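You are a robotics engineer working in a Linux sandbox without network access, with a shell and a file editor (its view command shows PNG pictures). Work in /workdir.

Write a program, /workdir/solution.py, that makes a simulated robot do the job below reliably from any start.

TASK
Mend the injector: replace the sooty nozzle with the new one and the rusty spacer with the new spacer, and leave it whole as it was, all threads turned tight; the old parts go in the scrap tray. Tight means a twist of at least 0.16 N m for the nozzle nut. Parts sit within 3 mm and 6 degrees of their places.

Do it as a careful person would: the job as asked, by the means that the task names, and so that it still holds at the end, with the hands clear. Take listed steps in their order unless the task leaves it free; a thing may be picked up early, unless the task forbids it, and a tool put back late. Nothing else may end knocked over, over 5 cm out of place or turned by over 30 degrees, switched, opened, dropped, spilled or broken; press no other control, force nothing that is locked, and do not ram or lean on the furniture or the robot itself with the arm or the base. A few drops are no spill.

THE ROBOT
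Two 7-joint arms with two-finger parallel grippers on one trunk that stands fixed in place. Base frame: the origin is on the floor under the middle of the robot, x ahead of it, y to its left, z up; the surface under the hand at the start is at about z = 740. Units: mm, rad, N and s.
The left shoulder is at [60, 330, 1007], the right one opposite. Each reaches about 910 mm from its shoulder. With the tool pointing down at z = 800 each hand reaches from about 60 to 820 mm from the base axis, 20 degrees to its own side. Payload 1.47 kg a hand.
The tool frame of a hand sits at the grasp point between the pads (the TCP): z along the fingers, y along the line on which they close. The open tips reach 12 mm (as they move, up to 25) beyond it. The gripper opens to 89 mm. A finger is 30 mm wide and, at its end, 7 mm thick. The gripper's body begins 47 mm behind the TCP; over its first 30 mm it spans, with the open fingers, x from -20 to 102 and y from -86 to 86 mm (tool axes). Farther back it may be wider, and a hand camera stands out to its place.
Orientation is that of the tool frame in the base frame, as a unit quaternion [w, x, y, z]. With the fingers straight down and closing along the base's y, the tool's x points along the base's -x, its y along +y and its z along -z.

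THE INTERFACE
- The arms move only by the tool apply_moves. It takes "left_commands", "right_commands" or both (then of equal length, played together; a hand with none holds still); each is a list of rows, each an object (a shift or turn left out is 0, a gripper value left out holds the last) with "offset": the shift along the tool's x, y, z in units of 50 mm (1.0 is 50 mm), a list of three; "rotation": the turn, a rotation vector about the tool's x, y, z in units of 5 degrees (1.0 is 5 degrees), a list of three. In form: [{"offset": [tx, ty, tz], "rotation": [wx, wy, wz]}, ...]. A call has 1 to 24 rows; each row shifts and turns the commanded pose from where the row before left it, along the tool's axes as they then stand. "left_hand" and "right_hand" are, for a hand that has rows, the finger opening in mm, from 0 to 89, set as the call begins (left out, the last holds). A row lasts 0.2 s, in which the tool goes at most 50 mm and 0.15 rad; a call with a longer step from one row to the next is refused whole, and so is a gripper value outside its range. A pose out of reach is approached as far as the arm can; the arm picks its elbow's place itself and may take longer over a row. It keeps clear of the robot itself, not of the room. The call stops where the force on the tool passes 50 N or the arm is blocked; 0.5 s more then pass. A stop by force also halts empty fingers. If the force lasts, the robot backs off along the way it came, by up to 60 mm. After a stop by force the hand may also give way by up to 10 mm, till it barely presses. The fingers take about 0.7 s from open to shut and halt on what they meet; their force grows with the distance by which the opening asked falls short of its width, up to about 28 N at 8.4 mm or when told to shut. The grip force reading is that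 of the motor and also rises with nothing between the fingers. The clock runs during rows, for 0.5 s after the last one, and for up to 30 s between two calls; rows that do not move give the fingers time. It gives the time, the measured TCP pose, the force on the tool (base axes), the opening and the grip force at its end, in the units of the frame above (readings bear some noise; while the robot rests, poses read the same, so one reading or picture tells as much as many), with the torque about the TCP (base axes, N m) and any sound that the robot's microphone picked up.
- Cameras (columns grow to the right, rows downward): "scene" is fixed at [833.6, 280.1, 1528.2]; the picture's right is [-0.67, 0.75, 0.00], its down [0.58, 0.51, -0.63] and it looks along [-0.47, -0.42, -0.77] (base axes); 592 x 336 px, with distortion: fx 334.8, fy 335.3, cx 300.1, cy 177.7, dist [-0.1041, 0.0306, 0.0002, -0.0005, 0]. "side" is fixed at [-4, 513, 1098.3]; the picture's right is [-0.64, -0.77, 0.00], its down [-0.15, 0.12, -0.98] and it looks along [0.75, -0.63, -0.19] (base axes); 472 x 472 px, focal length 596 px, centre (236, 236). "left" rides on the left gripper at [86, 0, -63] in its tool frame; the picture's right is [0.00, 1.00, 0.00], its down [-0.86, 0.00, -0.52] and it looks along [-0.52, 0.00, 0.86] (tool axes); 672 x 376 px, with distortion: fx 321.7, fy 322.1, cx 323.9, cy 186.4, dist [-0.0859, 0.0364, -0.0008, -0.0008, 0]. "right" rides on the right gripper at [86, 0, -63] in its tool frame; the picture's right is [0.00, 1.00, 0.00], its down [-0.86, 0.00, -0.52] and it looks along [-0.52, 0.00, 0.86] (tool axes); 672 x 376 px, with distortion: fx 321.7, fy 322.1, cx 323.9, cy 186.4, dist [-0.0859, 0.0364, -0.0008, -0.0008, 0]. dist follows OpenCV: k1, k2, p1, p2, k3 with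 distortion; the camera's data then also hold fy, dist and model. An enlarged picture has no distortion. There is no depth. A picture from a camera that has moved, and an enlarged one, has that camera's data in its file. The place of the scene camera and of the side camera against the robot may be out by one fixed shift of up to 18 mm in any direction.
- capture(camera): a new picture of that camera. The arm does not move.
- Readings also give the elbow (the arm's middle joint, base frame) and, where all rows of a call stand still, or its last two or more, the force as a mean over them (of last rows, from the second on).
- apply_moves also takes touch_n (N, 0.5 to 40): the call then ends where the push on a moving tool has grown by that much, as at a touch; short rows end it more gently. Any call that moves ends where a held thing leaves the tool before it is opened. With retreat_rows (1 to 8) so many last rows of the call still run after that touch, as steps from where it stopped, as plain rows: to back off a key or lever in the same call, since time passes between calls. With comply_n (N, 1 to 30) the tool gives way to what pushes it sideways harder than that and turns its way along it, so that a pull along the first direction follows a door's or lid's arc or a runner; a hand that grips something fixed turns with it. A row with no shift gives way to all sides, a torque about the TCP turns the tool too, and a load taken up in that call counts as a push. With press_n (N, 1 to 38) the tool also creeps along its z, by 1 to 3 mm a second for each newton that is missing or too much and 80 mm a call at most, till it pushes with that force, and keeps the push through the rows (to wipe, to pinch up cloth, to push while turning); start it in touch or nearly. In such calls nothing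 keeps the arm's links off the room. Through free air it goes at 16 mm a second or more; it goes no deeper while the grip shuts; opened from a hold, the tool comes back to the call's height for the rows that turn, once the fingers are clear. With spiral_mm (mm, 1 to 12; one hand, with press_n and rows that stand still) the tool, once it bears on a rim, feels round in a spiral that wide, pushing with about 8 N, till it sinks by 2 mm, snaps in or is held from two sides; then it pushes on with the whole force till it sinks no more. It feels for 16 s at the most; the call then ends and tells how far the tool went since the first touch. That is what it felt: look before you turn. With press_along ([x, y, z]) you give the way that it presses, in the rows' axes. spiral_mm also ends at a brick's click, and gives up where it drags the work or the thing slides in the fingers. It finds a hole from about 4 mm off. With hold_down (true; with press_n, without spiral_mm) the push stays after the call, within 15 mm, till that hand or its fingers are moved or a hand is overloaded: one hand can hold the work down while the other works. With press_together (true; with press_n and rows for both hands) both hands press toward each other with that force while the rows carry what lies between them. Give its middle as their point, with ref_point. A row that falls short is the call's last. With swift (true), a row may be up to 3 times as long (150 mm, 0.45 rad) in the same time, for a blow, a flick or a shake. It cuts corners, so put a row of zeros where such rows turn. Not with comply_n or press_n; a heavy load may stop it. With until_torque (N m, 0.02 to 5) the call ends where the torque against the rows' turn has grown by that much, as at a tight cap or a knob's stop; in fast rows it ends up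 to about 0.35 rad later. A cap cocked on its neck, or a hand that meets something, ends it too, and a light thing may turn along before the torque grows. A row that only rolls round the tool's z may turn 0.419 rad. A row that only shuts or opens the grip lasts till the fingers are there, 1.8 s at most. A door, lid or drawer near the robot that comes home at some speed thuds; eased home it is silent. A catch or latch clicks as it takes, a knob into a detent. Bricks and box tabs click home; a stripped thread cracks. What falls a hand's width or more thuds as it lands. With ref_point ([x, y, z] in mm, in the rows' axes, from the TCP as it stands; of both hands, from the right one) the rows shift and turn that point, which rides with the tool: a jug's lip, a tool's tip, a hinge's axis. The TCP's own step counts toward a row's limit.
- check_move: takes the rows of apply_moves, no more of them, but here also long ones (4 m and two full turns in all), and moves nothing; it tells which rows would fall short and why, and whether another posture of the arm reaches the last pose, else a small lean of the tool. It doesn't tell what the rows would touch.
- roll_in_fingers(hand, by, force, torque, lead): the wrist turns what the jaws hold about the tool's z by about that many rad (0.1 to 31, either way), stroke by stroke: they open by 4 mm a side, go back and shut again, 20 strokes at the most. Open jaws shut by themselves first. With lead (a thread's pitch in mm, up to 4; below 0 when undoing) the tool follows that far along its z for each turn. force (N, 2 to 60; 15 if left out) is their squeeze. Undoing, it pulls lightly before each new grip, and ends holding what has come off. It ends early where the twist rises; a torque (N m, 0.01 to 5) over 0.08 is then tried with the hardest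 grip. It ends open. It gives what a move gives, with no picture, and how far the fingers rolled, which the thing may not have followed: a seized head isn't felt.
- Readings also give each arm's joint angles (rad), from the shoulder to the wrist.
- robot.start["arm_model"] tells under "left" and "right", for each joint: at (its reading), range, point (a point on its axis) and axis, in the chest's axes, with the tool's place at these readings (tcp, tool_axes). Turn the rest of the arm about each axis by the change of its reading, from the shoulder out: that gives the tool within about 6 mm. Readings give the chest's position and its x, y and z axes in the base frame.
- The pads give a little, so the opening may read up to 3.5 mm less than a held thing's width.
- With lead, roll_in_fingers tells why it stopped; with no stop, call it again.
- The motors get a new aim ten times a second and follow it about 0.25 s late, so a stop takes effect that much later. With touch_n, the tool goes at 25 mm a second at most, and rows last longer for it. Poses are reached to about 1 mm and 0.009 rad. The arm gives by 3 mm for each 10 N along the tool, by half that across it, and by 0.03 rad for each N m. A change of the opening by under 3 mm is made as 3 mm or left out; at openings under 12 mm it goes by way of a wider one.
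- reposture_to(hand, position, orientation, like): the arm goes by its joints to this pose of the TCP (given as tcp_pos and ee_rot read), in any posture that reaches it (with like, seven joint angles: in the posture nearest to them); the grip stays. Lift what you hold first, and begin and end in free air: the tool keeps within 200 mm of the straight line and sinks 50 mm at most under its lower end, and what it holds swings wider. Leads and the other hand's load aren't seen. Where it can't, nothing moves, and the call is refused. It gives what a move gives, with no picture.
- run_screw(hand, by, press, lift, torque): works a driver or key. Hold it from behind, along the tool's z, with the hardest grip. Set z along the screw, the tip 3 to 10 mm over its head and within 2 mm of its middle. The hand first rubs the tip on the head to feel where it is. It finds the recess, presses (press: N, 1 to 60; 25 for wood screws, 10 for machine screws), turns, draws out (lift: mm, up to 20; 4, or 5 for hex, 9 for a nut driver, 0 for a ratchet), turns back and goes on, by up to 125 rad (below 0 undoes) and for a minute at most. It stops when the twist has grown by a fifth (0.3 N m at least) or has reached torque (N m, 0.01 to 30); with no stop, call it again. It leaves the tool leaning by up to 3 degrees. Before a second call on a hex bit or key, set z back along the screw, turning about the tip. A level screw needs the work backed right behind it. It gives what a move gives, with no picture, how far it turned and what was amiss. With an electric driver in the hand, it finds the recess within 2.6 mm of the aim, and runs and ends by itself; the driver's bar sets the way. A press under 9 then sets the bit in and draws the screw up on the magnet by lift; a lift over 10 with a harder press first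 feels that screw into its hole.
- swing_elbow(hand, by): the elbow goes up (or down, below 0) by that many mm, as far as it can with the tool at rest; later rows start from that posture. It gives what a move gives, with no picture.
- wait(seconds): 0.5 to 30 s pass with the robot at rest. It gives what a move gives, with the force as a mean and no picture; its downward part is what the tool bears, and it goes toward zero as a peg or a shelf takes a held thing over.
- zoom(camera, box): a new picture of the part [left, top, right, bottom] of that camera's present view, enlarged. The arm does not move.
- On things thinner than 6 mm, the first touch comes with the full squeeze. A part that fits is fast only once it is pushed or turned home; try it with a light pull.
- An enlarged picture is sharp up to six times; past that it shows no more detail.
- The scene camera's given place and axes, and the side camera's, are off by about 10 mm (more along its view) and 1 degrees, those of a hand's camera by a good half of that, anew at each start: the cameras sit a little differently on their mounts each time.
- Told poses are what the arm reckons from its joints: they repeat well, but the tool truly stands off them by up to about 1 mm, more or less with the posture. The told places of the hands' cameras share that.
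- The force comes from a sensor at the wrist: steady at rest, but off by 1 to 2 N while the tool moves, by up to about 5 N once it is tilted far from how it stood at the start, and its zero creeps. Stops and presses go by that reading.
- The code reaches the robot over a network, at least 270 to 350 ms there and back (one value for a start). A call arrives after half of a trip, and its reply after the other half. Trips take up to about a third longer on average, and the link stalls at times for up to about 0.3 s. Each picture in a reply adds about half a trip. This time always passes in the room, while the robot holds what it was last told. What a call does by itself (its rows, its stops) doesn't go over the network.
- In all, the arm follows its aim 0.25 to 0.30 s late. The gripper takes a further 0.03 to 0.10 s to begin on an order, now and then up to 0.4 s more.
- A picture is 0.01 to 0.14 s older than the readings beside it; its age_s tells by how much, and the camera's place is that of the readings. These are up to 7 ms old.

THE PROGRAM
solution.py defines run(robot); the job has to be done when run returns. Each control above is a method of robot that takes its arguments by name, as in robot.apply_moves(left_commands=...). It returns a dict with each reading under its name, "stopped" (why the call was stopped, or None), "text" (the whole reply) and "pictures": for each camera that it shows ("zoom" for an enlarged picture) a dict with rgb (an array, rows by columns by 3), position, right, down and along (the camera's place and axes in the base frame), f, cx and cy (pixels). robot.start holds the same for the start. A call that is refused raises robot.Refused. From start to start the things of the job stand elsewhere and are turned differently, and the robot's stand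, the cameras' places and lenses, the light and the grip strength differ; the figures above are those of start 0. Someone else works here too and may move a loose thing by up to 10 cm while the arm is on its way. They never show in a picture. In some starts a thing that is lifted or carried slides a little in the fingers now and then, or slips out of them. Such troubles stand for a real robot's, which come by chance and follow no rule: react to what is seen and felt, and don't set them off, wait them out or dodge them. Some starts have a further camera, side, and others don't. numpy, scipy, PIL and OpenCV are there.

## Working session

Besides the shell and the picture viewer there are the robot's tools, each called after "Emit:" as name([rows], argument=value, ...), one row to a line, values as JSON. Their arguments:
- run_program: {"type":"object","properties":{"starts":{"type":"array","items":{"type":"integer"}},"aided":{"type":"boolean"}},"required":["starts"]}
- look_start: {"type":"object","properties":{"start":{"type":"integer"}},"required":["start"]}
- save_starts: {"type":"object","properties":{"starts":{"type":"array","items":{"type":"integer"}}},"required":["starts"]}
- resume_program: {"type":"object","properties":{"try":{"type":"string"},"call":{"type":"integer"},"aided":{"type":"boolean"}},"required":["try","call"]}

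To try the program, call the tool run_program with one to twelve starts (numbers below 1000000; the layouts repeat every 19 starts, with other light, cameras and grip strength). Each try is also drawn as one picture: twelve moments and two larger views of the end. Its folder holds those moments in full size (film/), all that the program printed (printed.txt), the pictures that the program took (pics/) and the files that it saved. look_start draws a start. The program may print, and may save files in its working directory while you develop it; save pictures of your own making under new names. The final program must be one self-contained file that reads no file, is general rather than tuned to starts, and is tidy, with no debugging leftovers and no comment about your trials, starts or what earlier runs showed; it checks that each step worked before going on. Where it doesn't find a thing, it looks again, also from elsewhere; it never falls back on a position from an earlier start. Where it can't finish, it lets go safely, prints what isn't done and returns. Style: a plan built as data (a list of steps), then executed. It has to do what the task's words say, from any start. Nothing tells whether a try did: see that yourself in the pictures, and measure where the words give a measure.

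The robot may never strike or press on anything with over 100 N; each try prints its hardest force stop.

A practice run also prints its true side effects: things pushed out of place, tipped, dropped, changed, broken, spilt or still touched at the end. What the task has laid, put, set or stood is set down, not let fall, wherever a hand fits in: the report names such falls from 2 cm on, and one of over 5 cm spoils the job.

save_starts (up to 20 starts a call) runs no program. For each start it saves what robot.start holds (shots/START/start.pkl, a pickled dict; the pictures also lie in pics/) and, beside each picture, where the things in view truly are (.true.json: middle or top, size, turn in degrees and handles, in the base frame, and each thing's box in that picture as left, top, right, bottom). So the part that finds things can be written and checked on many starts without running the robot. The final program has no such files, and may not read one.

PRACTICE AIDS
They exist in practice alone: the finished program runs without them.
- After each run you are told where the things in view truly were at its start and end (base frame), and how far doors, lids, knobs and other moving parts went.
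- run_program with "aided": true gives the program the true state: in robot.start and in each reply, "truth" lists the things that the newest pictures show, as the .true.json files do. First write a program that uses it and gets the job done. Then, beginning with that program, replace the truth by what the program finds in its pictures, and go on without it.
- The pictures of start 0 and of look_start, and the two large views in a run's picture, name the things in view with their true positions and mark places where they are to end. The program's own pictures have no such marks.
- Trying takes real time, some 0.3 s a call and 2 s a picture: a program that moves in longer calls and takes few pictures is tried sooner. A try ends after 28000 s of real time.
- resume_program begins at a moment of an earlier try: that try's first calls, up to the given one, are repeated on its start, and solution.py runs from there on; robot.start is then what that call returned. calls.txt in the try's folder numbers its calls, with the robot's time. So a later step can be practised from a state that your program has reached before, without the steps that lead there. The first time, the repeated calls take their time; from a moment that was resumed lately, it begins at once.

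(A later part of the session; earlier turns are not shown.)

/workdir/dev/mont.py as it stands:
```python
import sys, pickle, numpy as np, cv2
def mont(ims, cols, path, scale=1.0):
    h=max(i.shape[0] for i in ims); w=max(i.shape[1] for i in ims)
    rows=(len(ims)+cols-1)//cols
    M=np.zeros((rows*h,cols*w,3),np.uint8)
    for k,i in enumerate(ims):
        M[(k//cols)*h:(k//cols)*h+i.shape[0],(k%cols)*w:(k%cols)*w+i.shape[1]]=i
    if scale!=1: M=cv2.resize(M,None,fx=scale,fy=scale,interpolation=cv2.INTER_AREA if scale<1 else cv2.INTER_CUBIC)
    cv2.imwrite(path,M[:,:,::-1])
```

```bash
cd /workdir; ls runs/002_start0 runs/002_start0/pics; cat runs/002_start0/calls.txt | cut -c1-200; cut -c1-600 runs/002_start0/printed.txt | grep -v "^left_\|^chest"
```

```text
runs/002_start0:
calls.txt
film
film.png
pics
printed.txt
solution.py

runs/002_start0/pics:
000_left.json
000_left.png
000_right.json
000_right.png
000_scene.json
000_scene.png
000_side.json
000_side.png
005_right.json
005_right.png
006_zoom.json
006_zoom.png
007_zoom.json
007_zoom.png
008_zoom.json
008_zoom.png
012_right.json
012_right.png
015_zoom.json
015_zoom.png
018_zoom.json
018_zoom.png
019_right.json
019_right.png
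1 1.9 s apply_moves
2 4.2 s apply_moves
3 5.8 s apply_moves
4 6.1 s capture
5 6.5 s zoom
6 7.0 s zoom
7 7.5 s zoom
8 8.0 s check_move
9 9.4 s apply_moves
10 10.4 s apply_moves
11 10.8 s capture
12 12.4 s apply_moves
13 12.7 s zoom
14 83.8 s roll_in_fingers
15 84.1 s zoom
16 84.5 s capture
[{'name': 'new spacer', 'centre': [579.0, -68.0, 746.0], 'size': [24.0, 24.0, 12.0], 'yaw': 162.0, 'tilt': 0, 'foot_top_z': [740.0, 752.0]}, {'name': 'new nozzle', 'centre': [449.0, 122.0, 767.0], 'size': [24.0, 24.0, 54.0], 'yaw': -9.0, 'tilt': 0, 'foot_top_z': [740.0, 794.0]}, {'name': 'nozzle nut', 'centre': [475.0, -30.0, 849.0], 'size': [35.0, 35.0, 51.0], 'yaw': -90.0, 'tilt': 0, 'foot_top_z': [823.0, 874.0]}, {'name': 'sooty nozzle', 'centre': [475.0, -30.0, 874.0], 'size': [24.0, 24.0, 54.0], 'yaw': -90.0, 'tilt': 0, 'foot_top_z': [847.0, 901.0]}, {'name': 'scrap tray', 'top': [505.0, 
GO right [ 475. -150. 1000.] -> [ 475.1 -150.3 1000.9] [ 0. -2. -2.] None [] 1.9
time: 1.9
right_tcp_pos: [475.1, -150.3, 1000.9]
right_ee_rot: [0.001, -0.001, 1.0, 0.0]
right_contact_force: [0.2, 0.3, 0.8]
right_ft_torque: [-0.06, 0.02, 0.0]
right_opening: 88.8
right_gripper_force: 0.0
right_joint angles: [0.354, -0.079, 0.054, 2.03, 0.003, 1.189, -2.738]
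right_elbow: [87.0, -317.0, 1303.1]
right joints allow a turn about the tool's z of: [5.76, -0.349]
dict_keys(['stopped', 'text', 'time', 'left_tcp_pos', 'left_ee_rot', 'left_contact_force', 'left_ft_torque', 'left_opening', 'left_gripper_force', 'left_joint angles', 'left_elbow', 'right_tcp_pos', 'right_ee_rot', 'right_contact_force', 'right_ft_torque', 'right_opening', 'right_gripper_force', 'right_joint angles', 'right_elbow', "right joints allow a turn about the tool's z of", 'chest position', 'chest axes', 'truth', 'pictures'])
GO left [ 300  330 1150] -> [ 300.6  330.5 1149.1] [2. 0. 0.] None [] 4.2
GO right [475. -30. 960.] -> [475.4 -29.6 959.7] [4. 2. 2.] None [] 5.8
taken
dict_keys(['stopped', 'text', 'taken', 'truth', 'pictures'])
2.48 times; it has an f, cx and cy of its own
{'position': array([ 389.3,  -29.1, 1023.1]), 'right': array([ 0.,  1., -0.]), 'down': array([0.86, 0.  , 0.52]), 'along': array([ 0.52, -0.  , -0.86]), 'f': 799.0, 'cx': 332.9, 'cy': 318.5, 'age_s': 0.103, 'rgb': (378, 672, 3)}
{'position': array([ 389.3,  -29.1, 1023.1]), 'right': array([-0.,  1., -0.]), 'down': array([0.86, 0.  , 0.52]), 'along': array([ 0.52, -0.  , -0.86]), 'f': 305.4, 'cx': 322.9, 'cy': 186.5, 'age_s': 0.107, 'rgb': (378, 672, 3)}
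{'position': array([  -4. ,  513. , 1098.3]), 'right': array([-0.64, -0.77,  0.  ]), 'down': array([-0.15,  0.12, -0.98]), 'along': array([ 0.75, -0.63, -0.19]), 'f': 1756.8, 'cx': -41.3, 'cy': -70.8, 'age_s': 0.107, 'rgb': (472, 472, 3)}
{'stopped': None, 'text': 'right hand would fall short: row 2 (row 2: the arm is stretched; short by 271.0 mm and 0.0 rad; no clear posture reaches the last pose from here)', 'right hand would fall short': 'row 2 (row 2: the arm is stretched; short by 271.0 mm and 0.0 rad; no clear posture reaches the last pose from here)', 'truth': [{'name': 'new spacer', 'centre': [579.0, -68.0, 746.0], 'size': [24.0, 24.0, 12.0], 'yaw': 162.0, 'tilt': 0, 'foot_top_z': [740.0, 752.0]}, {'name': 'new nozzle', 'centre': [449.0, 122.0, 767.0], 'size': [24.0, 24.0, 54.0], 'yaw': -9.0, 'tilt': 0, 'foot_top_z': [7
GO right [475. -30. 862.] -> [475.1 -29.8 863. ] [-2.  0.  2.] None [] 9.4
GO right [475. -30. 862.] -> [474.8 -29.8 861.4] [-2.  0.  2.] None [] 10.4
time: 12.4
right_tcp_pos: [474.7, -29.0, 861.6]
right_ee_rot: [0.001, 0.0, 1.0, 0.002]
right_contact_force: [0.3, 2.6, -0.3]
right_mean force: [0.27, 1.42, -0.13]
right_ft_torque: [0.02, -0.01, 0.0]
right_opening: 34.8
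right_gripper_force: 28.2
right_joint angles: [0.463, 0.269, 0.175, 2.026, -0.059, 0.848, -2.471]
right_elbow: [169.8, -265.2, 1276.1]
right joints allow a turn about the tool's z of: [5.76, -0.698]
time: 83.8
right_tcp_pos: [475.4, -28.4, 865.7]
right_ee_rot: [0.004, -0.174, 0.985, -0.004]
right_contact_force: [0.4, 0.2, 0.4]
right_mean force: [0.39, 0.21, 0.3]
right_ft_torque: [-0.03, 0.04, 0.0]
right_opening: 53.7
right_gripper_force: 0.0
right_joint angles: [0.141, 0.297, 0.52, 2.018, -0.204, 0.871, -2.716]
right_elbow: [183.9, -285.8, 1274.0]
fingers rolled: -12.933
strokes: 6
{'stopped': None, 'time': 83.8, 'left_tcp_pos': [300.6, 330.1, 1149.9], 'left_ee_rot': [0.0, -0.001, 1.0, 0.001], 'left_contact_force': [-0.3, 0.0, 0.1], 'left_mean force': [-0.28, 0.02, 0.12], 'left_ft_torque': [0.0, -0.05, 0.01], 'left_opening': 88.8, 'left_gripper_force': 0.1, 'left_joint angles': [0.759, -0.843, -0.375, 2.114, -0.286, 1.826, -2.71], 'left_elbow': [-62.0, 472.0, 1238.0], 'right_tcp_pos': [475.4, -28.4, 865.7], 'right_ee_rot': [0.004, -0.174, 0.985, -0.004], 'right_contact_force': [0.4, 0.2, 0.4], 'right_mean force': [0.39, 0.21, 0.3], 'right_ft_torque': [-0.03, 0.04, 0.0], 
```

View /workdir/runs/002_start0/film.png

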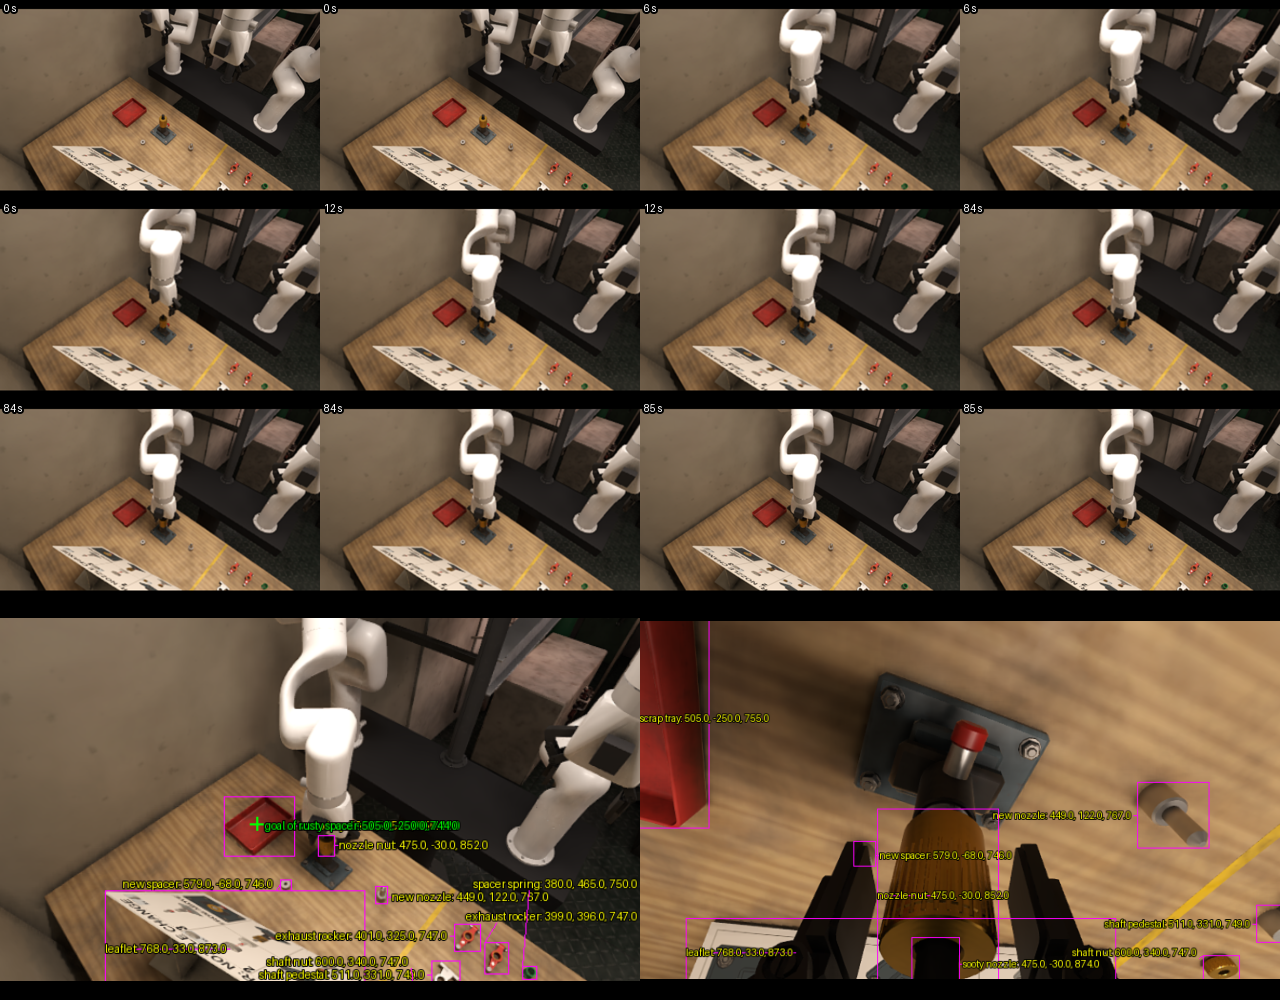

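```bash
cd /workdir; python3 - <<'E'
import sys; sys.path.insert(0,'dev')
from mont import *
d='runs/002_start0/pics/'
ims=[cv2.imread(d+n+'.png')[:,:,::-1] for n in ['005_right','006_zoom','008_zoom','012_right','015_zoom','018_zoom']]
mont(ims,3,'view/a.png')
E
```

```text
(no output)
```

View /workdir/view/a.png

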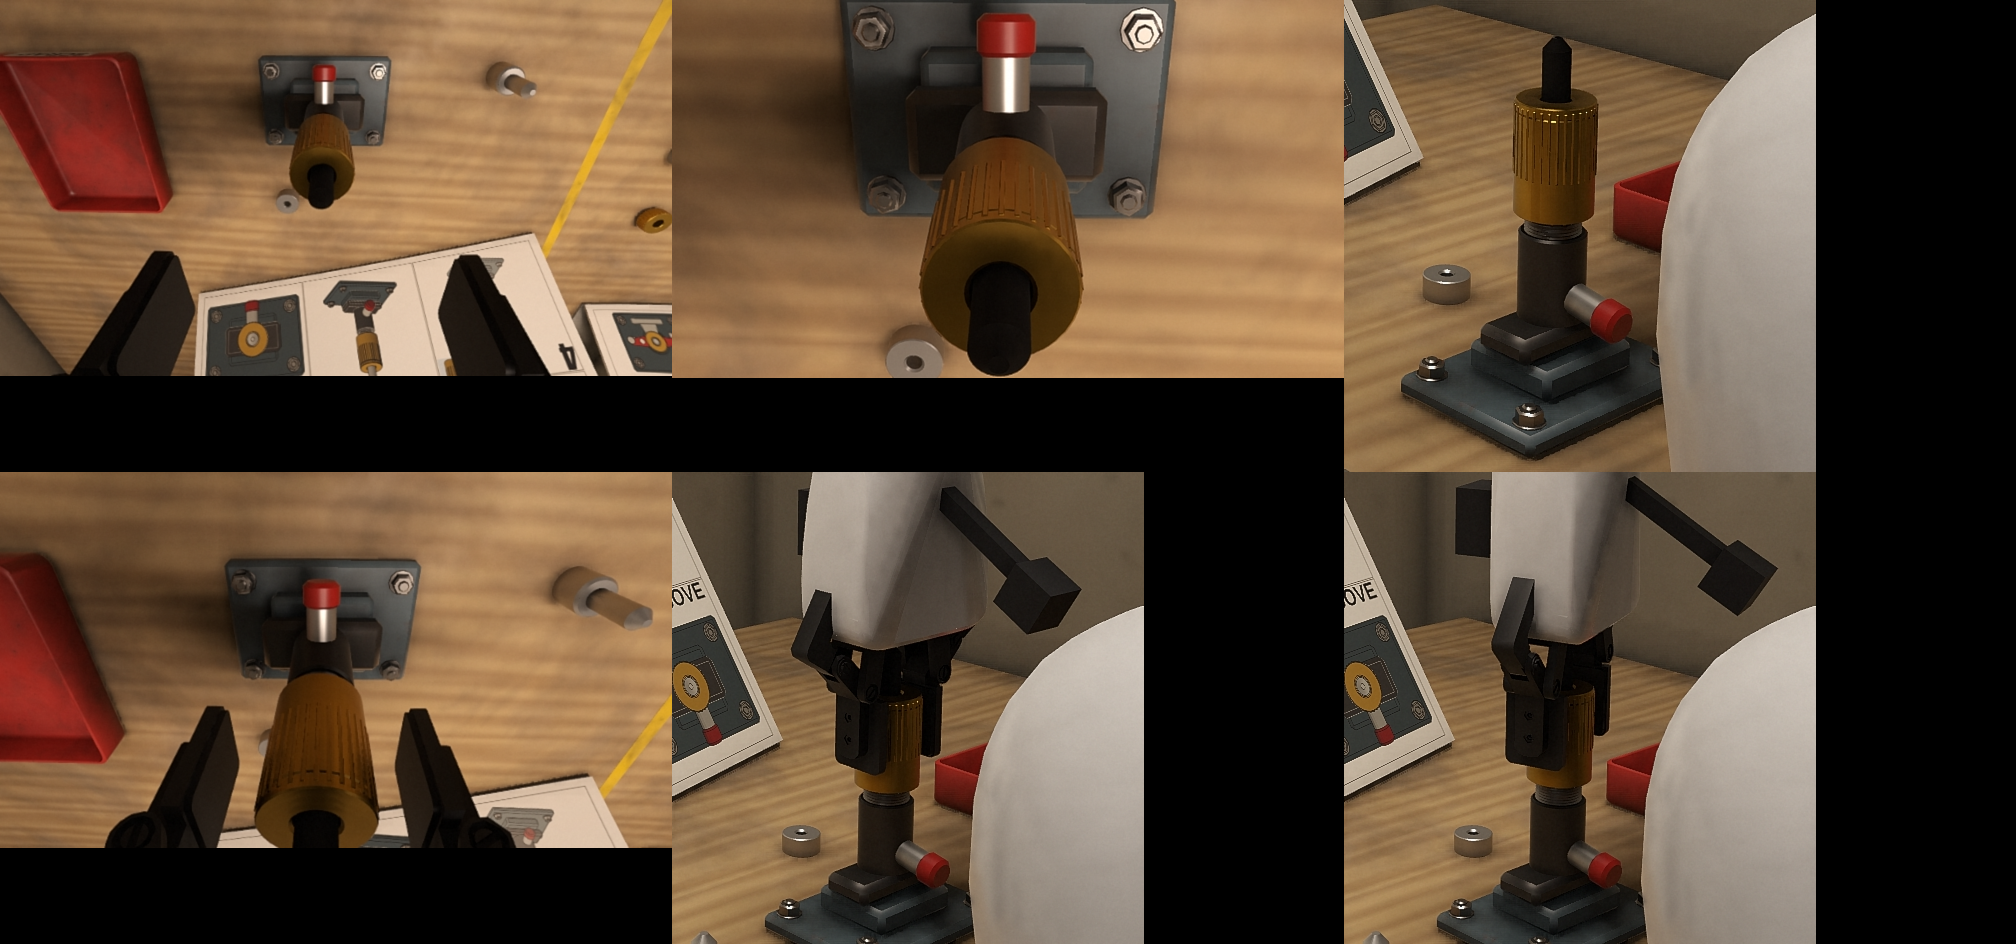

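```bash
cd /workdir; cat > dev/base.py <<'E'
import numpy as np, cv2, pickle
from scipy.spatial.transform import Rotation as Ro
np.set_printoptions(precision=2,suppress=True,linewidth=200)
DOWN=np.diag([-1.,1,-1])
def Rz(a): return Ro.from_rotvec([0,0,a]).as_matrix()
class B:
    def __init__(s,robot): s.robot=robot; s.r=robot.start; s.truth={}; s.up(robot.start)
    def up(s,r):
        if 'left_tcp_pos' in r: s.r=r
        for t in r.get('truth',[]):
            if 'centre' in t: s.truth[t['name']]=t
        return r
    def pose(s,h):
        r=s.r; q=r[h+'_ee_rot']
        return np.array(r[h+'_tcp_pos'],float),Ro.from_quat(list(q[1:])+[q[0]]).as_matrix()
    def show(s,h,tag=''):
        r=s.r
        extra=[l for l in r['text'].split('\n') if not l.startswith(('left_','right_','time','chest','right joints','left joints'))]
        print(tag,'t',r['time'],'p',s.pose(h)[0],'rot',np.degrees(Ro.from_matrix(s.pose(h)[1]@DOWN.T).as_rotvec()),'F',r[h+'_contact_force'],r.get(h+'_mean force'),'T',r[h+'_ft_torque'],'open',r[h+'_opening'],r[h+'_gripper_force'],'j7',r[h+'_joint angles'][6],r['stopped'],extra)
    def go(s,h,p,R=DOWN,step=35,pad=0,**kw):
        p0,R0=s.pose(h); d=np.array(p)-p0; w=Ro.from_matrix(R0.T@R).as_rotvec()
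        n=int(max(np.ceil(np.linalg.norm(d)/step),np.ceil(np.linalg.norm(w)/0.14),1))
        rows=[]
        for k in range(n):
            Rk=R0@Ro.from_rotvec(w*k/n).as_matrix()
            rows.append({'offset':list(Rk.T@d/n/50),'rotation':list(np.degrees(w)/n/5)})
        rows+=[{}]*pad
        r=s.up(s.robot.apply_moves(**{h+'_commands':rows},**kw))
        s.show(h,'GO %s'%np.array(p))
        return r
    def grip(s,h,w,n=1,**kw):
        r=s.up(s.robot.apply_moves(**{h+'_commands':[{}]*n,h+'_hand':w},**kw)); s.show(h,'GRIP %s'%w); return r
    def roll(s,h,**kw):
        r=s.up(s.robot.roll_in_fingers(hand=h,**kw)); s.show(h,'ROLL %s'%kw); return r
    def zoom(s,c,box): return s.up(s.robot.zoom(camera=c,box=box))
    def cap(s,c): return s.up(s.robot.capture(camera=c))
    def tr(s,*names):
        for n,t in s.truth.items():
            if any(k in n for k in names): print('   TRUE',n,t['centre'],t['size'],t['yaw'],t['tilt'],t['foot_top_z'])
E
cat dev/base.py > solution.py; cat >> solution.py <<'E'
def run(robot):
    b=B(robot); h='right'
    SZ=[270,200,390,400]
    for k in range(5):
        r=b.roll(h,by=-25,force=25,lead=-1.5); b.zoom('side',SZ); b.tr('nut','sooty')
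        if r[h+'_opening']<38: break
    p,R=b.pose(h)
    b.go(h,p+[0,0,10],R,step=3); b.zoom('side',SZ); b.tr('nut','sooty')
    b.go(h,p+[0,0,100],R,step=8); b.zoom('side',SZ); b.cap(h); b.tr('nut','sooty','rusty')
E
```

```text
(no output)
```

Emit:
resume_program(try="runs/002_start0", call=14, aided=true)

```text
start 0: the program ran to its end; ended at 185 s after 9 calls; force stops 0; side effects: in nut is still touched; picture: runs/003_start0/film.png
truly, at the start (base frame, mm): new spacer middle [579.0, -68.0, 746.0], turned 162.0 degrees; new nozzle middle [449.0, 122.0, 767.0], turned -9.0 degrees; nozzle nut middle [475.0, -30.0, 849.0], turned -90.0 degrees; sooty nozzle middle [475.0, -30.0, 874.0], turned -90.0 degrees; scrap tray top [505.0, -250.0, 744.0], turned -90.0 degrees; scrap tray middle [505.0, -250.0, 755.0], turned -90.0 degrees
truly, at the end (base frame, mm): new spacer middle [579.0, -68.0, 746.0], turned 162.0 degrees; new nozzle middle [449.0, 122.0, 767.0], turned -9.0 degrees; nozzle nut middle [476.0, -29.0, 960.0], turned 130.0 degrees; sooty nozzle middle [475.0, -30.0, 874.0], turned -90.0 degrees; rusty spacer middle [475.0, -30.0, 841.0], turned -90.0 degrees; scrap tray top [505.0, -250.0, 744.0], turned -90.0 degrees; scrap tray middle [505.0, -250.0, 755.0], turned -90.0 degrees; leaflet middle [768.0, 33.0, 873.0], turned -75.0 degrees; exhaust rocker middle [401.0, 325.0, 747.0], turned -6.0 degrees; exhaust rocker middle [399.0, 396.0, 747.0], turned 2.0 degrees; shaft pedestal middle [511.0, 331.0, 749.0], turned -96.0 degrees; spacer spring middle [380.0, 465.0, 750.0], turned -90.0 degrees
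ROLL {'by': -25, 'force': 25, 'lead': -1.5} t 169.2 p [474.9 -28.7 870.1] rot [   0.59   -0.   -138.27] F [0.6, 0.2, 0.4] [0.49, 0.11, 0.15] T [-0.03, 0.08, 0.0] open 52.9 0.0 j7 -0.033 None ['fingers rolled: -13.98', 'strokes: 7']
   TRUE nozzle nut [475.0, -30.0, 855.0] [35.0, 35.0, 51.0] -30.0 0 [829.0, 880.0]
   TRUE sooty nozzle [475.0, -30.0, 874.0] [24.0, 24.0, 54.0] -90.0 0 [847.0, 901.0]
   TRUE shaft nut [600.0, 340.0, 747.0] [28.0, 28.0, 14.0] 90.0 0 [740.0, 754.0]
ROLL {'by': -25, 'force': 25, 'lead': -1.5} t 178.5 p [475.6 -28.8 875.3] rot [ 0.12 -0.46 21.68] F [0.4, 0.2, -1.7] None T [-0.04, 0.05, 0.0] open 34.3 27.6 j7 -2.73 it has come off its thread and is still held ['fingers rolled: -2.793', 'strokes: 2', 'stopped: it has come off its thread and is still held']
   TRUE nozzle nut [475.0, -30.0, 860.0] [35.0, 35.0, 51.0] 130.0 0 [835.0, 886.0]
   TRUE sooty nozzle [475.0, -30.0, 874.0] [24.0, 24.0, 54.0] -90.0 0 [847.0, 901.0]
   TRUE shaft nut [600.0, 340.0, 747.0] [28.0, 28.0, 14.0] 90.0 0 [740.0, 754.0]
GO [475.6 -28.8 885.3] t 180.7 p [475.  -28.9 885.4] rot [ 0.12 -0.23 21.56] F [0.3, 0.1, -1.6] None T [-0.01, 0.04, 0.0] open 34.3 27.8 j7 -2.74 None []
   TRUE nozzle nut [475.0, -29.0, 870.0] [35.0, 35.0, 51.0] 130.0 0 [845.0, 896.0]
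   TRUE sooty nozzle [475.0, -30.0, 874.0] [24.0, 24.0, 54.0] -90.0 0 [847.0, 901.0]
   TRUE shaft nut [600.0, 340.0, 747.0] [28.0, 28.0, 14.0] 90.0 0 [740.0, 754.0]
GO [475.6 -28.8 975.3] t 184.3 p [476.2 -28.5 976. ] rot [ 0.12 -0.35 21.68] F [0.6, 0.0, -1.5] None T [0.0, 0.08, -0.01] open 34.3 27.5 j7 -2.806 None []
   TRUE nozzle nut [476.0, -29.0, 960.0] [35.0, 35.0, 51.0] 130.0 0 [935.0, 986.0]
   TRUE sooty nozzle [475.0, -30.0, 874.0] [24.0, 24.0, 54.0] -90.0 0 [847.0, 901.0]
   TRUE shaft nut [600.0, 340.0, 747.0] [28.0, 28.0, 14.0] 90.0 0 [740.0, 754.0]
   TRUE rusty spacer [475.0, -30.0, 841.0] [24.0, 24.0, 12.0] -90.0 0 [835.0, 847.0]
```

```bash
cd /workdir; cat runs/003_start0/calls.txt; cat dev/base.py > solution.py; cat >> solution.py <<'E'
def run(robot):
    b=B(robot); h='right'
    SZ=[290,250,360,350]
    b.go(h,[380,-130,976])
    b.go(h,[380,-130,800])
    b.go(h,[380,-130,770],touch_n=3,step=3)
    b.tr('nozzle nut')
    b.grip(h,60)
    b.go(h,[380,-130,960]); b.cap(h); b.tr('nozzle nut')
    b.go(h,[475,-30,930]); b.cap(h); b.zoom(h,[260,120,390,250]); b.zoom('side',SZ)
    b.go(h,[475,-30,873],right_hand=50); b.cap(h);  b.zoom('side',SZ)
    b.grip(h,0); b.cap(h); b.zoom('side',SZ)
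    b.go(h,[475,-30,883],step=2,pad=2); b.zoom('side',SZ); b.tr('sooty','rusty')
    b.go(h,[475,-30,930],step=5,pad=2); b.zoom('side',SZ); b.cap(h); b.tr('sooty','rusty')
    b.go(h,[505,-250,930]); b.go(h,[505,-250,790]); 
    b.go(h,[505,-250,760],touch_n=3,step=3); b.tr('sooty','rusty'); b.cap(h)
    b.grip(h,45); b.go(h,[505,-250,930]); b.tr('sooty','rusty')
    b.go(h,[475,-30,900]); b.cap(h); b.zoom(h,[260,120,390,250]); b.zoom('side',SZ)
    b.go(h,[475,-30,861],right_hand=50); b.cap(h);  b.zoom('side',SZ)
    b.grip(h,0); b.cap(h); b.zoom('side',SZ)
    b.go(h,[475,-30,871],step=2,pad=2); b.zoom('side',SZ); b.tr('sooty','rusty')
    b.go(h,[475,-30,910],step=5,pad=2); b.zoom('side',SZ); b.cap(h); b.zoom(h,[260,120,390,250]); b.zoom(h,[260,230,390,360]);b.tr('sooty','rusty')
    b.go(h,[470,-250,910]); b.go(h,[470,-250,790]); 
    b.go(h,[470,-250,760],touch_n=3,step=3); b.tr('sooty','rusty'); b.cap(h)
    b.grip(h,45); b.go(h,[470,-250,930]); b.tr('sooty','rusty'); b.cap(h)
    b.zoom('side',[305,280,340,340])
E
```

```text
1 1.9 s apply_moves
2 4.2 s apply_moves
3 5.8 s apply_moves
4 6.1 s capture
5 6.5 s zoom
6 7.0 s zoom
7 7.5 s zoom
8 8.0 s check_move
9 9.4 s apply_moves
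10 10.4 s apply_moves
11 10.8 s capture
12 12.4 s apply_moves
13 12.7 s zoom
14 83.8 s roll_in_fingers
15 169.2 s roll_in_fingers
16 169.6 s zoom
17 178.5 s roll_in_fingers
18 178.8 s zoom
19 180.7 s apply_moves
20 181.0 s zoom
21 184.3 s apply_moves
22 184.7 s zoom
23 185.1 s capture
```

Emit:
resume_program(try="runs/003_start0", call=21, aided=true)

```text
start 0: the program ran to its end; ended at 247 s after 52 calls; force stops 0; side effects: none; picture: runs/004_start0/film.png
truly, at the start (base frame, mm): new spacer middle [579.0, -68.0, 746.0], turned 162.0 degrees; new nozzle middle [449.0, 122.0, 767.0], turned -9.0 degrees; nozzle nut middle [475.0, -30.0, 849.0], turned -90.0 degrees; sooty nozzle middle [475.0, -30.0, 874.0], turned -90.0 degrees; scrap tray top [505.0, -250.0, 744.0], turned -90.0 degrees; scrap tray middle [505.0, -250.0, 755.0], turned -90.0 degrees
truly, at the end (base frame, mm): new spacer middle [579.0, -68.0, 746.0], turned 162.0 degrees; new nozzle middle [449.0, 122.0, 767.0], turned -9.0 degrees; nozzle nut middle [380.0, -132.0, 765.0], turned 108.0 degrees; sooty nozzle middle [504.0, -252.0, 771.0], turned -91.0 degrees; rusty spacer middle [471.0, -251.0, 750.0], turned -90.0 degrees; scrap tray top [505.0, -250.0, 744.0], turned -90.0 degrees; scrap tray middle [505.0, -250.0, 755.0], turned -90.0 degrees; exhaust rocker middle [401.0, 325.0, 747.0], turned -6.0 degrees; leaflet middle [768.0, 33.0, 873.0], turned -75.0 degrees; exhaust rocker middle [399.0, 396.0, 747.0], turned 2.0 degrees; spacer spring middle [380.0, 465.0, 750.0], turned -90.0 degrees; shaft pedestal middle [511.0, 331.0, 749.0], turned -96.0 degrees
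.5] rot [-0.11  0.23 -0.11] F [0.1, 0.3, 0.3] None T [-0.03, 0.01, 0.01] open 45.1 0.1 j7 -2.379 None []
GO [475 -30 861] t 224.5 p [474.7 -29.8 861.1] rot [0.   0.23 0.  ] F [0.3, 0.3, 0.2] None T [-0.02, 0.06, 0.0] open 50.5 0.1 j7 -2.344 None []
GRIP 0 t 227.0 p [474.7 -29.5 861.3] rot [0.11 0.11 0.  ] F [0.3, 1.7, 0.6] [0.41, 1.05, 0.59] T [0.05, 0.01, 0.0] open 24.0 27.8 j7 -2.344 None []
GO [475 -30 871] t 230.2 p [474.4 -29.5 870. ] rot [0.11 0.23 0.  ] F [0.6, 3.7, -1.4] [0.66, 3.72, -1.33] T [0.0, 0.06, 0.0] open 24.0 28.1 j7 -2.354 None []
   TRUE sooty nozzle [504.0, -252.0, 771.0] [24.0, 24.0, 54.0] -91.0 0 [744.0, 798.0]
   TRUE rusty spacer [475.0, -30.0, 849.0] [24.0, 24.0, 12.0] -90.0 0 [843.0, 855.0]
GO [475 -30 910] t 233.6 p [475.9 -31.1 910.5] rot [ 0.   -0.34  0.11] F [0.3, 0.1, -0.3] [0.39, 0.15, -0.27] T [-0.01, 0.05, -0.01] open 24.0 27.9 j7 -2.391 None []
   TRUE sooty nozzle [504.0, -252.0, 771.0] [24.0, 24.0, 54.0] -91.0 0 [744.0, 798.0]
   TRUE rusty spacer [477.0, -32.0, 890.0] [24.0, 24.0, 12.0] -90.0 1 [884.0, 896.0]
GO [ 470 -250  910] t 238.0 p [ 469.6 -250.   910.6] rot [-0.34  0.   -0.11] F [0.5, 0.3, -0.2] None T [-0.05, 0.06, 0.0] open 24.0 28.2 j7 -2.986 None []
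GO [ 470 -250  790] t 239.7 p [ 470.4 -249.   789.8] rot [ 0.   -0.11  0.  ] F [0.4, 0.4, 0.0] None T [-0.05, 0.05, 0.0] open 24.0 27.9 j7 -2.85 None []
GO [ 470 -250  760] t 242.3 p [ 470.8 -250.4  770.5] rot [ 0.    0.   -0.11] F [0.6, 0.2, -0.2] None T [-0.02, 0.07, 0.0] open 24.0 27.4 j7 -2.817 stopped in row 9 (right hand): the force on the tool changed by as much as was asked; the commanded pose now lies on the row's line, as far along as the tool got ["stopped in row 9 (right hand): the force on the tool changed by as much as was asked; the commanded pose now lies on the row's line, as far along as the tool got"]
   TRUE sooty nozzle [504.0, -252.0, 771.0] [24.0, 24.0, 54.0] -91.0 0 [744.0, 798.0]
   TRUE rusty spacer [471.0, -251.0, 750.0] [24.0, 24.0, 12.0] -90.0 0 [744.0, 756.0]
GRIP 45 t 244.0 p [ 470.8 -250.3  770.5] rot [ 0.    0.   -0.11] F [0.5, 0.1, 0.3] [0.51, 0.17, 0.31] T [-0.01, 0.06, 0.0] open 44.8 0.1 j7 -2.817 None []
GO [ 470 -250  930] t 245.9 p [ 468.5 -250.4  929.7] rot [ 0.   -0.11 -0.11] F [0.7, 0.2, -0.4] None T [-0.02, 0.11, 0.0] open 44.8 0.1 j7 -3.004 None []
   TRUE sooty nozzle [504.0, -252.0, 771.0] [24.0, 24.0, 54.0] -91.0 0 [744.0, 798.0]
   TRUE rusty spacer [471.0, -251.0, 750.0] [24.0, 24.0, 12.0] -90.0 0 [744.0, 756.0]
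```

```bash
cd /workdir; cut -c1-260 runs/004_start0/printed.txt | head -42; ls runs/004_start0/pics/*.png | xargs -n1 basename | tr '\n' ' '; python3 - <<'E'
import sys,glob; sys.path.insert(0,'dev')
from mont import *
fs=sorted(glob.glob('runs/004_start0/pics/*.png'))
ims=[(f,cv2.imread(f)[:,:,::-1].copy()) for f in fs if not f.split('/')[-1].startswith('000')]
for f,i in ims: cv2.putText(i,f.split('/')[-1],(5,20),0,0.6,(255,255,0),2)
mont([i for f,i in ims if i.shape[1]==472],4,'view/a.png')
mont([i for f,i in ims if i.shape[1]==672],3,'view/b.png')
E
```

```text
GO [ 380 -130  976] t 186.1 p [ 379.9 -130.6  975.5] rot [-0.23 -0.46  0.34] F [0.5, 0.4, -1.5] None T [-0.05, 0.05, 0.0] open 34.3 27.9 j7 -2.768 None []
GO [ 380 -130  800] t 188.2 p [ 379.3 -128.3  800.3] rot [ 0.11  0.11 -0.11] F [0.1, -0.1, -1.7] None T [0.04, 0.0, 0.0] open 34.3 28.3 j7 -2.566 None []
GO [ 380 -130  770] t 190.8 p [ 380.1 -131.   780.8] rot [ 0.11  0.11 -0.11] F [0.8, 0.2, -1.5] None T [-0.02, 0.1, 0.01] open 34.0 27.5 j7 -2.508 stopped in row 9 (right hand): the force on the tool changed by as much as was asked; the commanded pose now lies
   TRUE nozzle nut [380.0, -132.0, 766.0] [35.0, 35.0, 51.0] 108.0 0 [740.0, 791.0]
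GRIP 60 t 192.1 p [ 380.  -131.1  780.7] rot [ 0.11  0.11 -0.11] F [0.7, 0.3, 0.2] [0.64, 0.27, -0.18] T [-0.05, 0.1, 0.0] open 59.9 0.1 j7 -2.51 None []
GO [ 380 -130  960] t 194.1 p [ 380.1 -129.4  960.6] rot [0. 0. 0.] F [0.1, -0.2, -0.1] None T [0.01, 0.0, 0.0] open 59.9 0.1 j7 -2.745 None []
   TRUE nozzle nut [380.0, -132.0, 765.0] [35.0, 35.0, 51.0] 108.0 0 [740.0, 791.0]
GO [475 -30 930] t 196.5 p [475.3 -28.7 929.3] rot [-0.11  0.23  0.  ] F [0.3, 0.4, 0.5] None T [-0.05, 0.02, 0.0] open 59.9 0.1 j7 -2.407 None []
GO [475 -30 873] t 199.1 p [475.5 -30.5 873.2] rot [0.   0.11 0.  ] F [0.1, 0.6, 0.7] None T [-0.07, -0.01, -0.01] open 50.0 0.1 j7 -2.363 None []
GRIP 0 t 201.5 p [474.8 -29.1 873.5] rot [0.11 0.11 0.  ] F [0.9, 2.8, 0.4] [0.48, 1.87, 0.35] T [0.07, 0.08, 0.01] open 24.0 28.1 j7 -2.365 None []
GO [475 -30 883] t 204.7 p [475.2 -32.2 882.1] rot [-0.23 -0.23  0.  ] F [0.1, 0.3, -0.9] [0.18, 0.26, -0.67] T [-0.04, 0.0, 0.0] open 24.0 27.7 j7 -2.37 None []
   TRUE sooty nozzle [475.0, -33.0, 883.0] [24.0, 24.0, 54.0] -90.0 1 [856.0, 910.0]
   TRUE rusty spacer [475.0, -30.0, 841.0] [24.0, 24.0, 12.0] -90.0 0 [835.0, 847.0]
GO [475 -30 930] t 208.4 p [474.9 -30.1 930.5] rot [0.23 0.   0.11] F [0.2, 0.2, -0.9] [0.07, 0.16, -0.73] T [-0.03, 0.03, 0.0] open 24.0 28.2 j7 -2.416 None []
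   TRUE sooty nozzle [474.0, -31.0, 931.0] [24.0, 24.0, 54.0] -90.0 1 [904.0, 958.0]
   TRUE rusty spacer [475.0, -30.0, 841.0] [24.0, 24.0, 12.0] -90.0 0 [835.0, 847.0]
GO [ 505 -250  930] t 211.6 p [ 504.  -249.9  930.5] rot [0.23 0.   0.11] F [0.2, 0.7, -0.6] None T [-0.1, 0.03, -0.01] open 24.0 27.8 j7 -2.978 None []
GO [ 505 -250  790] t 213.4 p [ 505.7 -250.3  790. ] rot [-0.23 -0.11  0.11] F [0.1, 0.1, -0.4] None T [-0.01, 0.01, -0.01] open 24.0 28.4 j7 -2.817 None []
GO [ 505 -250  760] t 216.1 p [ 504.6 -251.   770.3] rot [-0.23  0.   -0.34] F [-0.1, 0.2, 1.0] None T [-0.03, 0.05, 0.0] open 24.0 27.8 j7 -2.78 stopped in row 9 (right hand): the force on the tool changed by as much as was asked; the commanded pose now lies 
   TRUE sooty nozzle [504.0, -252.0, 771.0] [24.0, 24.0, 54.0] -91.0 0 [744.0, 798.0]
   TRUE rusty spacer [475.0, -30.0, 841.0] [24.0, 24.0, 12.0] -90.0 0 [835.0, 847.0]
GRIP 45 t 217.8 p [ 504.8 -251.   770.3] rot [-0.23  0.   -0.34] F [0.5, 0.3, 0.3] [0.36, 0.35, 0.35] T [-0.03, 0.06, 0.0] open 45.1 0.0 j7 -2.78 None []
GO [ 505 -250  930] t 219.6 p [ 505.1 -250.1  930.5] rot [ 0.23 -0.11  0.11] F [0.5, 0.1, 0.2] None T [-0.03, 0.07, -0.02] open 45.1 0.0 j7 -2.978 None []
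   TRUE sooty nozzle [504.0, -252.0, 771.0] [24.0, 24.0, 54.0] -91.0 0 [744.0, 798.0]
   TRUE rusty spacer [475.0, -30.0, 841.0] [24.0, 24.0, 12.0] -90.0 0 [835.0, 847.0]
GO [475 -30 900] t 221.9 p [474.9 -30.3 898.5] rot [-0.11  0.23 -0.11] F [0.1, 0.3, 0.3] None T [-0.03, 0.01, 0.01] open 45.1 0.1 j7 -2.379 None []
GO [475 -30 861] t 224.5 p [474.7 -29.8 861.1] rot [0.   0.23 0.  ] F [0.3, 0.3, 0.2] None T [-0.02, 0.06, 0.0] open 50.5 0.1 j7 -2.344 None []
GRIP 0 t 227.0 p [474.7 -29.5 861.3] rot [0.11 0.11 0.  ] F [0.3, 1.7, 0.6] [0.41, 1.05, 0.59] T [0.05, 0.01, 0.0] open 24.0 27.8 j7 -2.344 None []
GO [475 -30 871] t 230.2 p [474.4 -29.5 870. ] rot [0.11 0.23 0.  ] F [0.6, 3.7, -1.4] [0.66, 3.72, -1.33] T [0.0, 0.06, 0.0] open 24.0 28.1 j7 -2.354 None []
   TRUE sooty nozzle [504.0, -252.0, 771.0] [24.0, 24.0, 54.0] -91.0 0 [744.0, 798.0]
   TRUE rusty spacer [475.0, -30.0, 849.0] [24.0, 24.0, 12.0] -90.0 0 [843.0, 855.0]
GO [475 -30 910] t 233.6 p [475.9 -31.1 910.5] rot [ 0.   -0.34  0.11] F [0.3, 0.1, -0.3] [0.39, 0.15, -0.27] T [-0.01, 0.05, -0.01] open 24.0 27.9 j7 -2.391 None []
   TRUE sooty nozzle [504.0, -252.0, 771.0] [24.0, 24.0, 54.0] -91.0 0 [744.0, 798.0]
   TRUE rusty spacer [477.0, -32.0, 890.0] [24.0, 24.0, 12.0] -90.0 1 [884.0, 896.0]
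GO [ 470 -250  910] t 238.0 p [ 469.6 -250.   910.6] rot [-0.34  0.   -0.11] F [0.5, 0.3, -0.2] None T [-0.05, 0.06, 0.0] open 24.0 28.2 j7 -2.986 None []
GO [ 470 -250  790] t 239.7 p [ 470.4 -249.   789.8] rot [ 0.   -0.11  0.  ] F [0.4, 0.4, 0.0] None T [-0.05, 0.05, 0.0] open 24.0 27.9 j7 -2.85 None []
GO [ 470 -250  760] t 242.3 p [ 470.8 -250.4  770.5] rot [ 0.    0.   -0.11] F [0.6, 0.2, -0.2] None T [-0.02, 0.07, 0.0] open 24.0 27.4 j7 -2.817 stopped in row 9 (right hand): the force on the tool changed by as much as was asked; the commanded pose now lies
   TRUE sooty nozzle [504.0, -252.0, 771.0] [24.0, 24.0, 54.0] -91.0 0 [744.0, 798.0]
   TRUE rusty spacer [471.0, -251.0, 750.0] [24.0, 24.0, 12.0] -90.0 0 [744.0, 756.0]
GRIP 45 t 244.0 p [ 470.8 -250.3  770.5] rot [ 0.    0.   -0.11] F [0.5, 0.1, 0.3] [0.51, 0.17, 0.31] T [-0.01, 0.06, 0.0] open 44.8 0.1 j7 -2.817 None []
GO [ 470 -250  930] t 245.9 p [ 468.5 -250.4  929.7] rot [ 0.   -0.11 -0.11] F [0.7, 0.2, -0.4] None T [-0.02, 0.11, 0.0] open 44.8 0.1 j7 -3.004 None []
   TRUE sooty nozzle [504.0, -252.0, 771.0] [24.0, 24.0, 54.0] -91.0 0 [744.0, 798.0]
036_right.png 038_right.png 039_zoom.png 040_zoom.png 043_right.png 044_zoom.png 046_right.png 047_zoom.png 049_zoom.png 051_zoom.png 052_right.png 057_right.png 061_right.png 062_zoom.png 063_zoom.png 066_right.png 067_zoom.png 069_right.png 070_zoom.png 072_zoom.png 074_zoom.png 075_right.png 076_zoom.png 078_zoom.png 082_right.png 085_right.png 086_zoom.png 
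```

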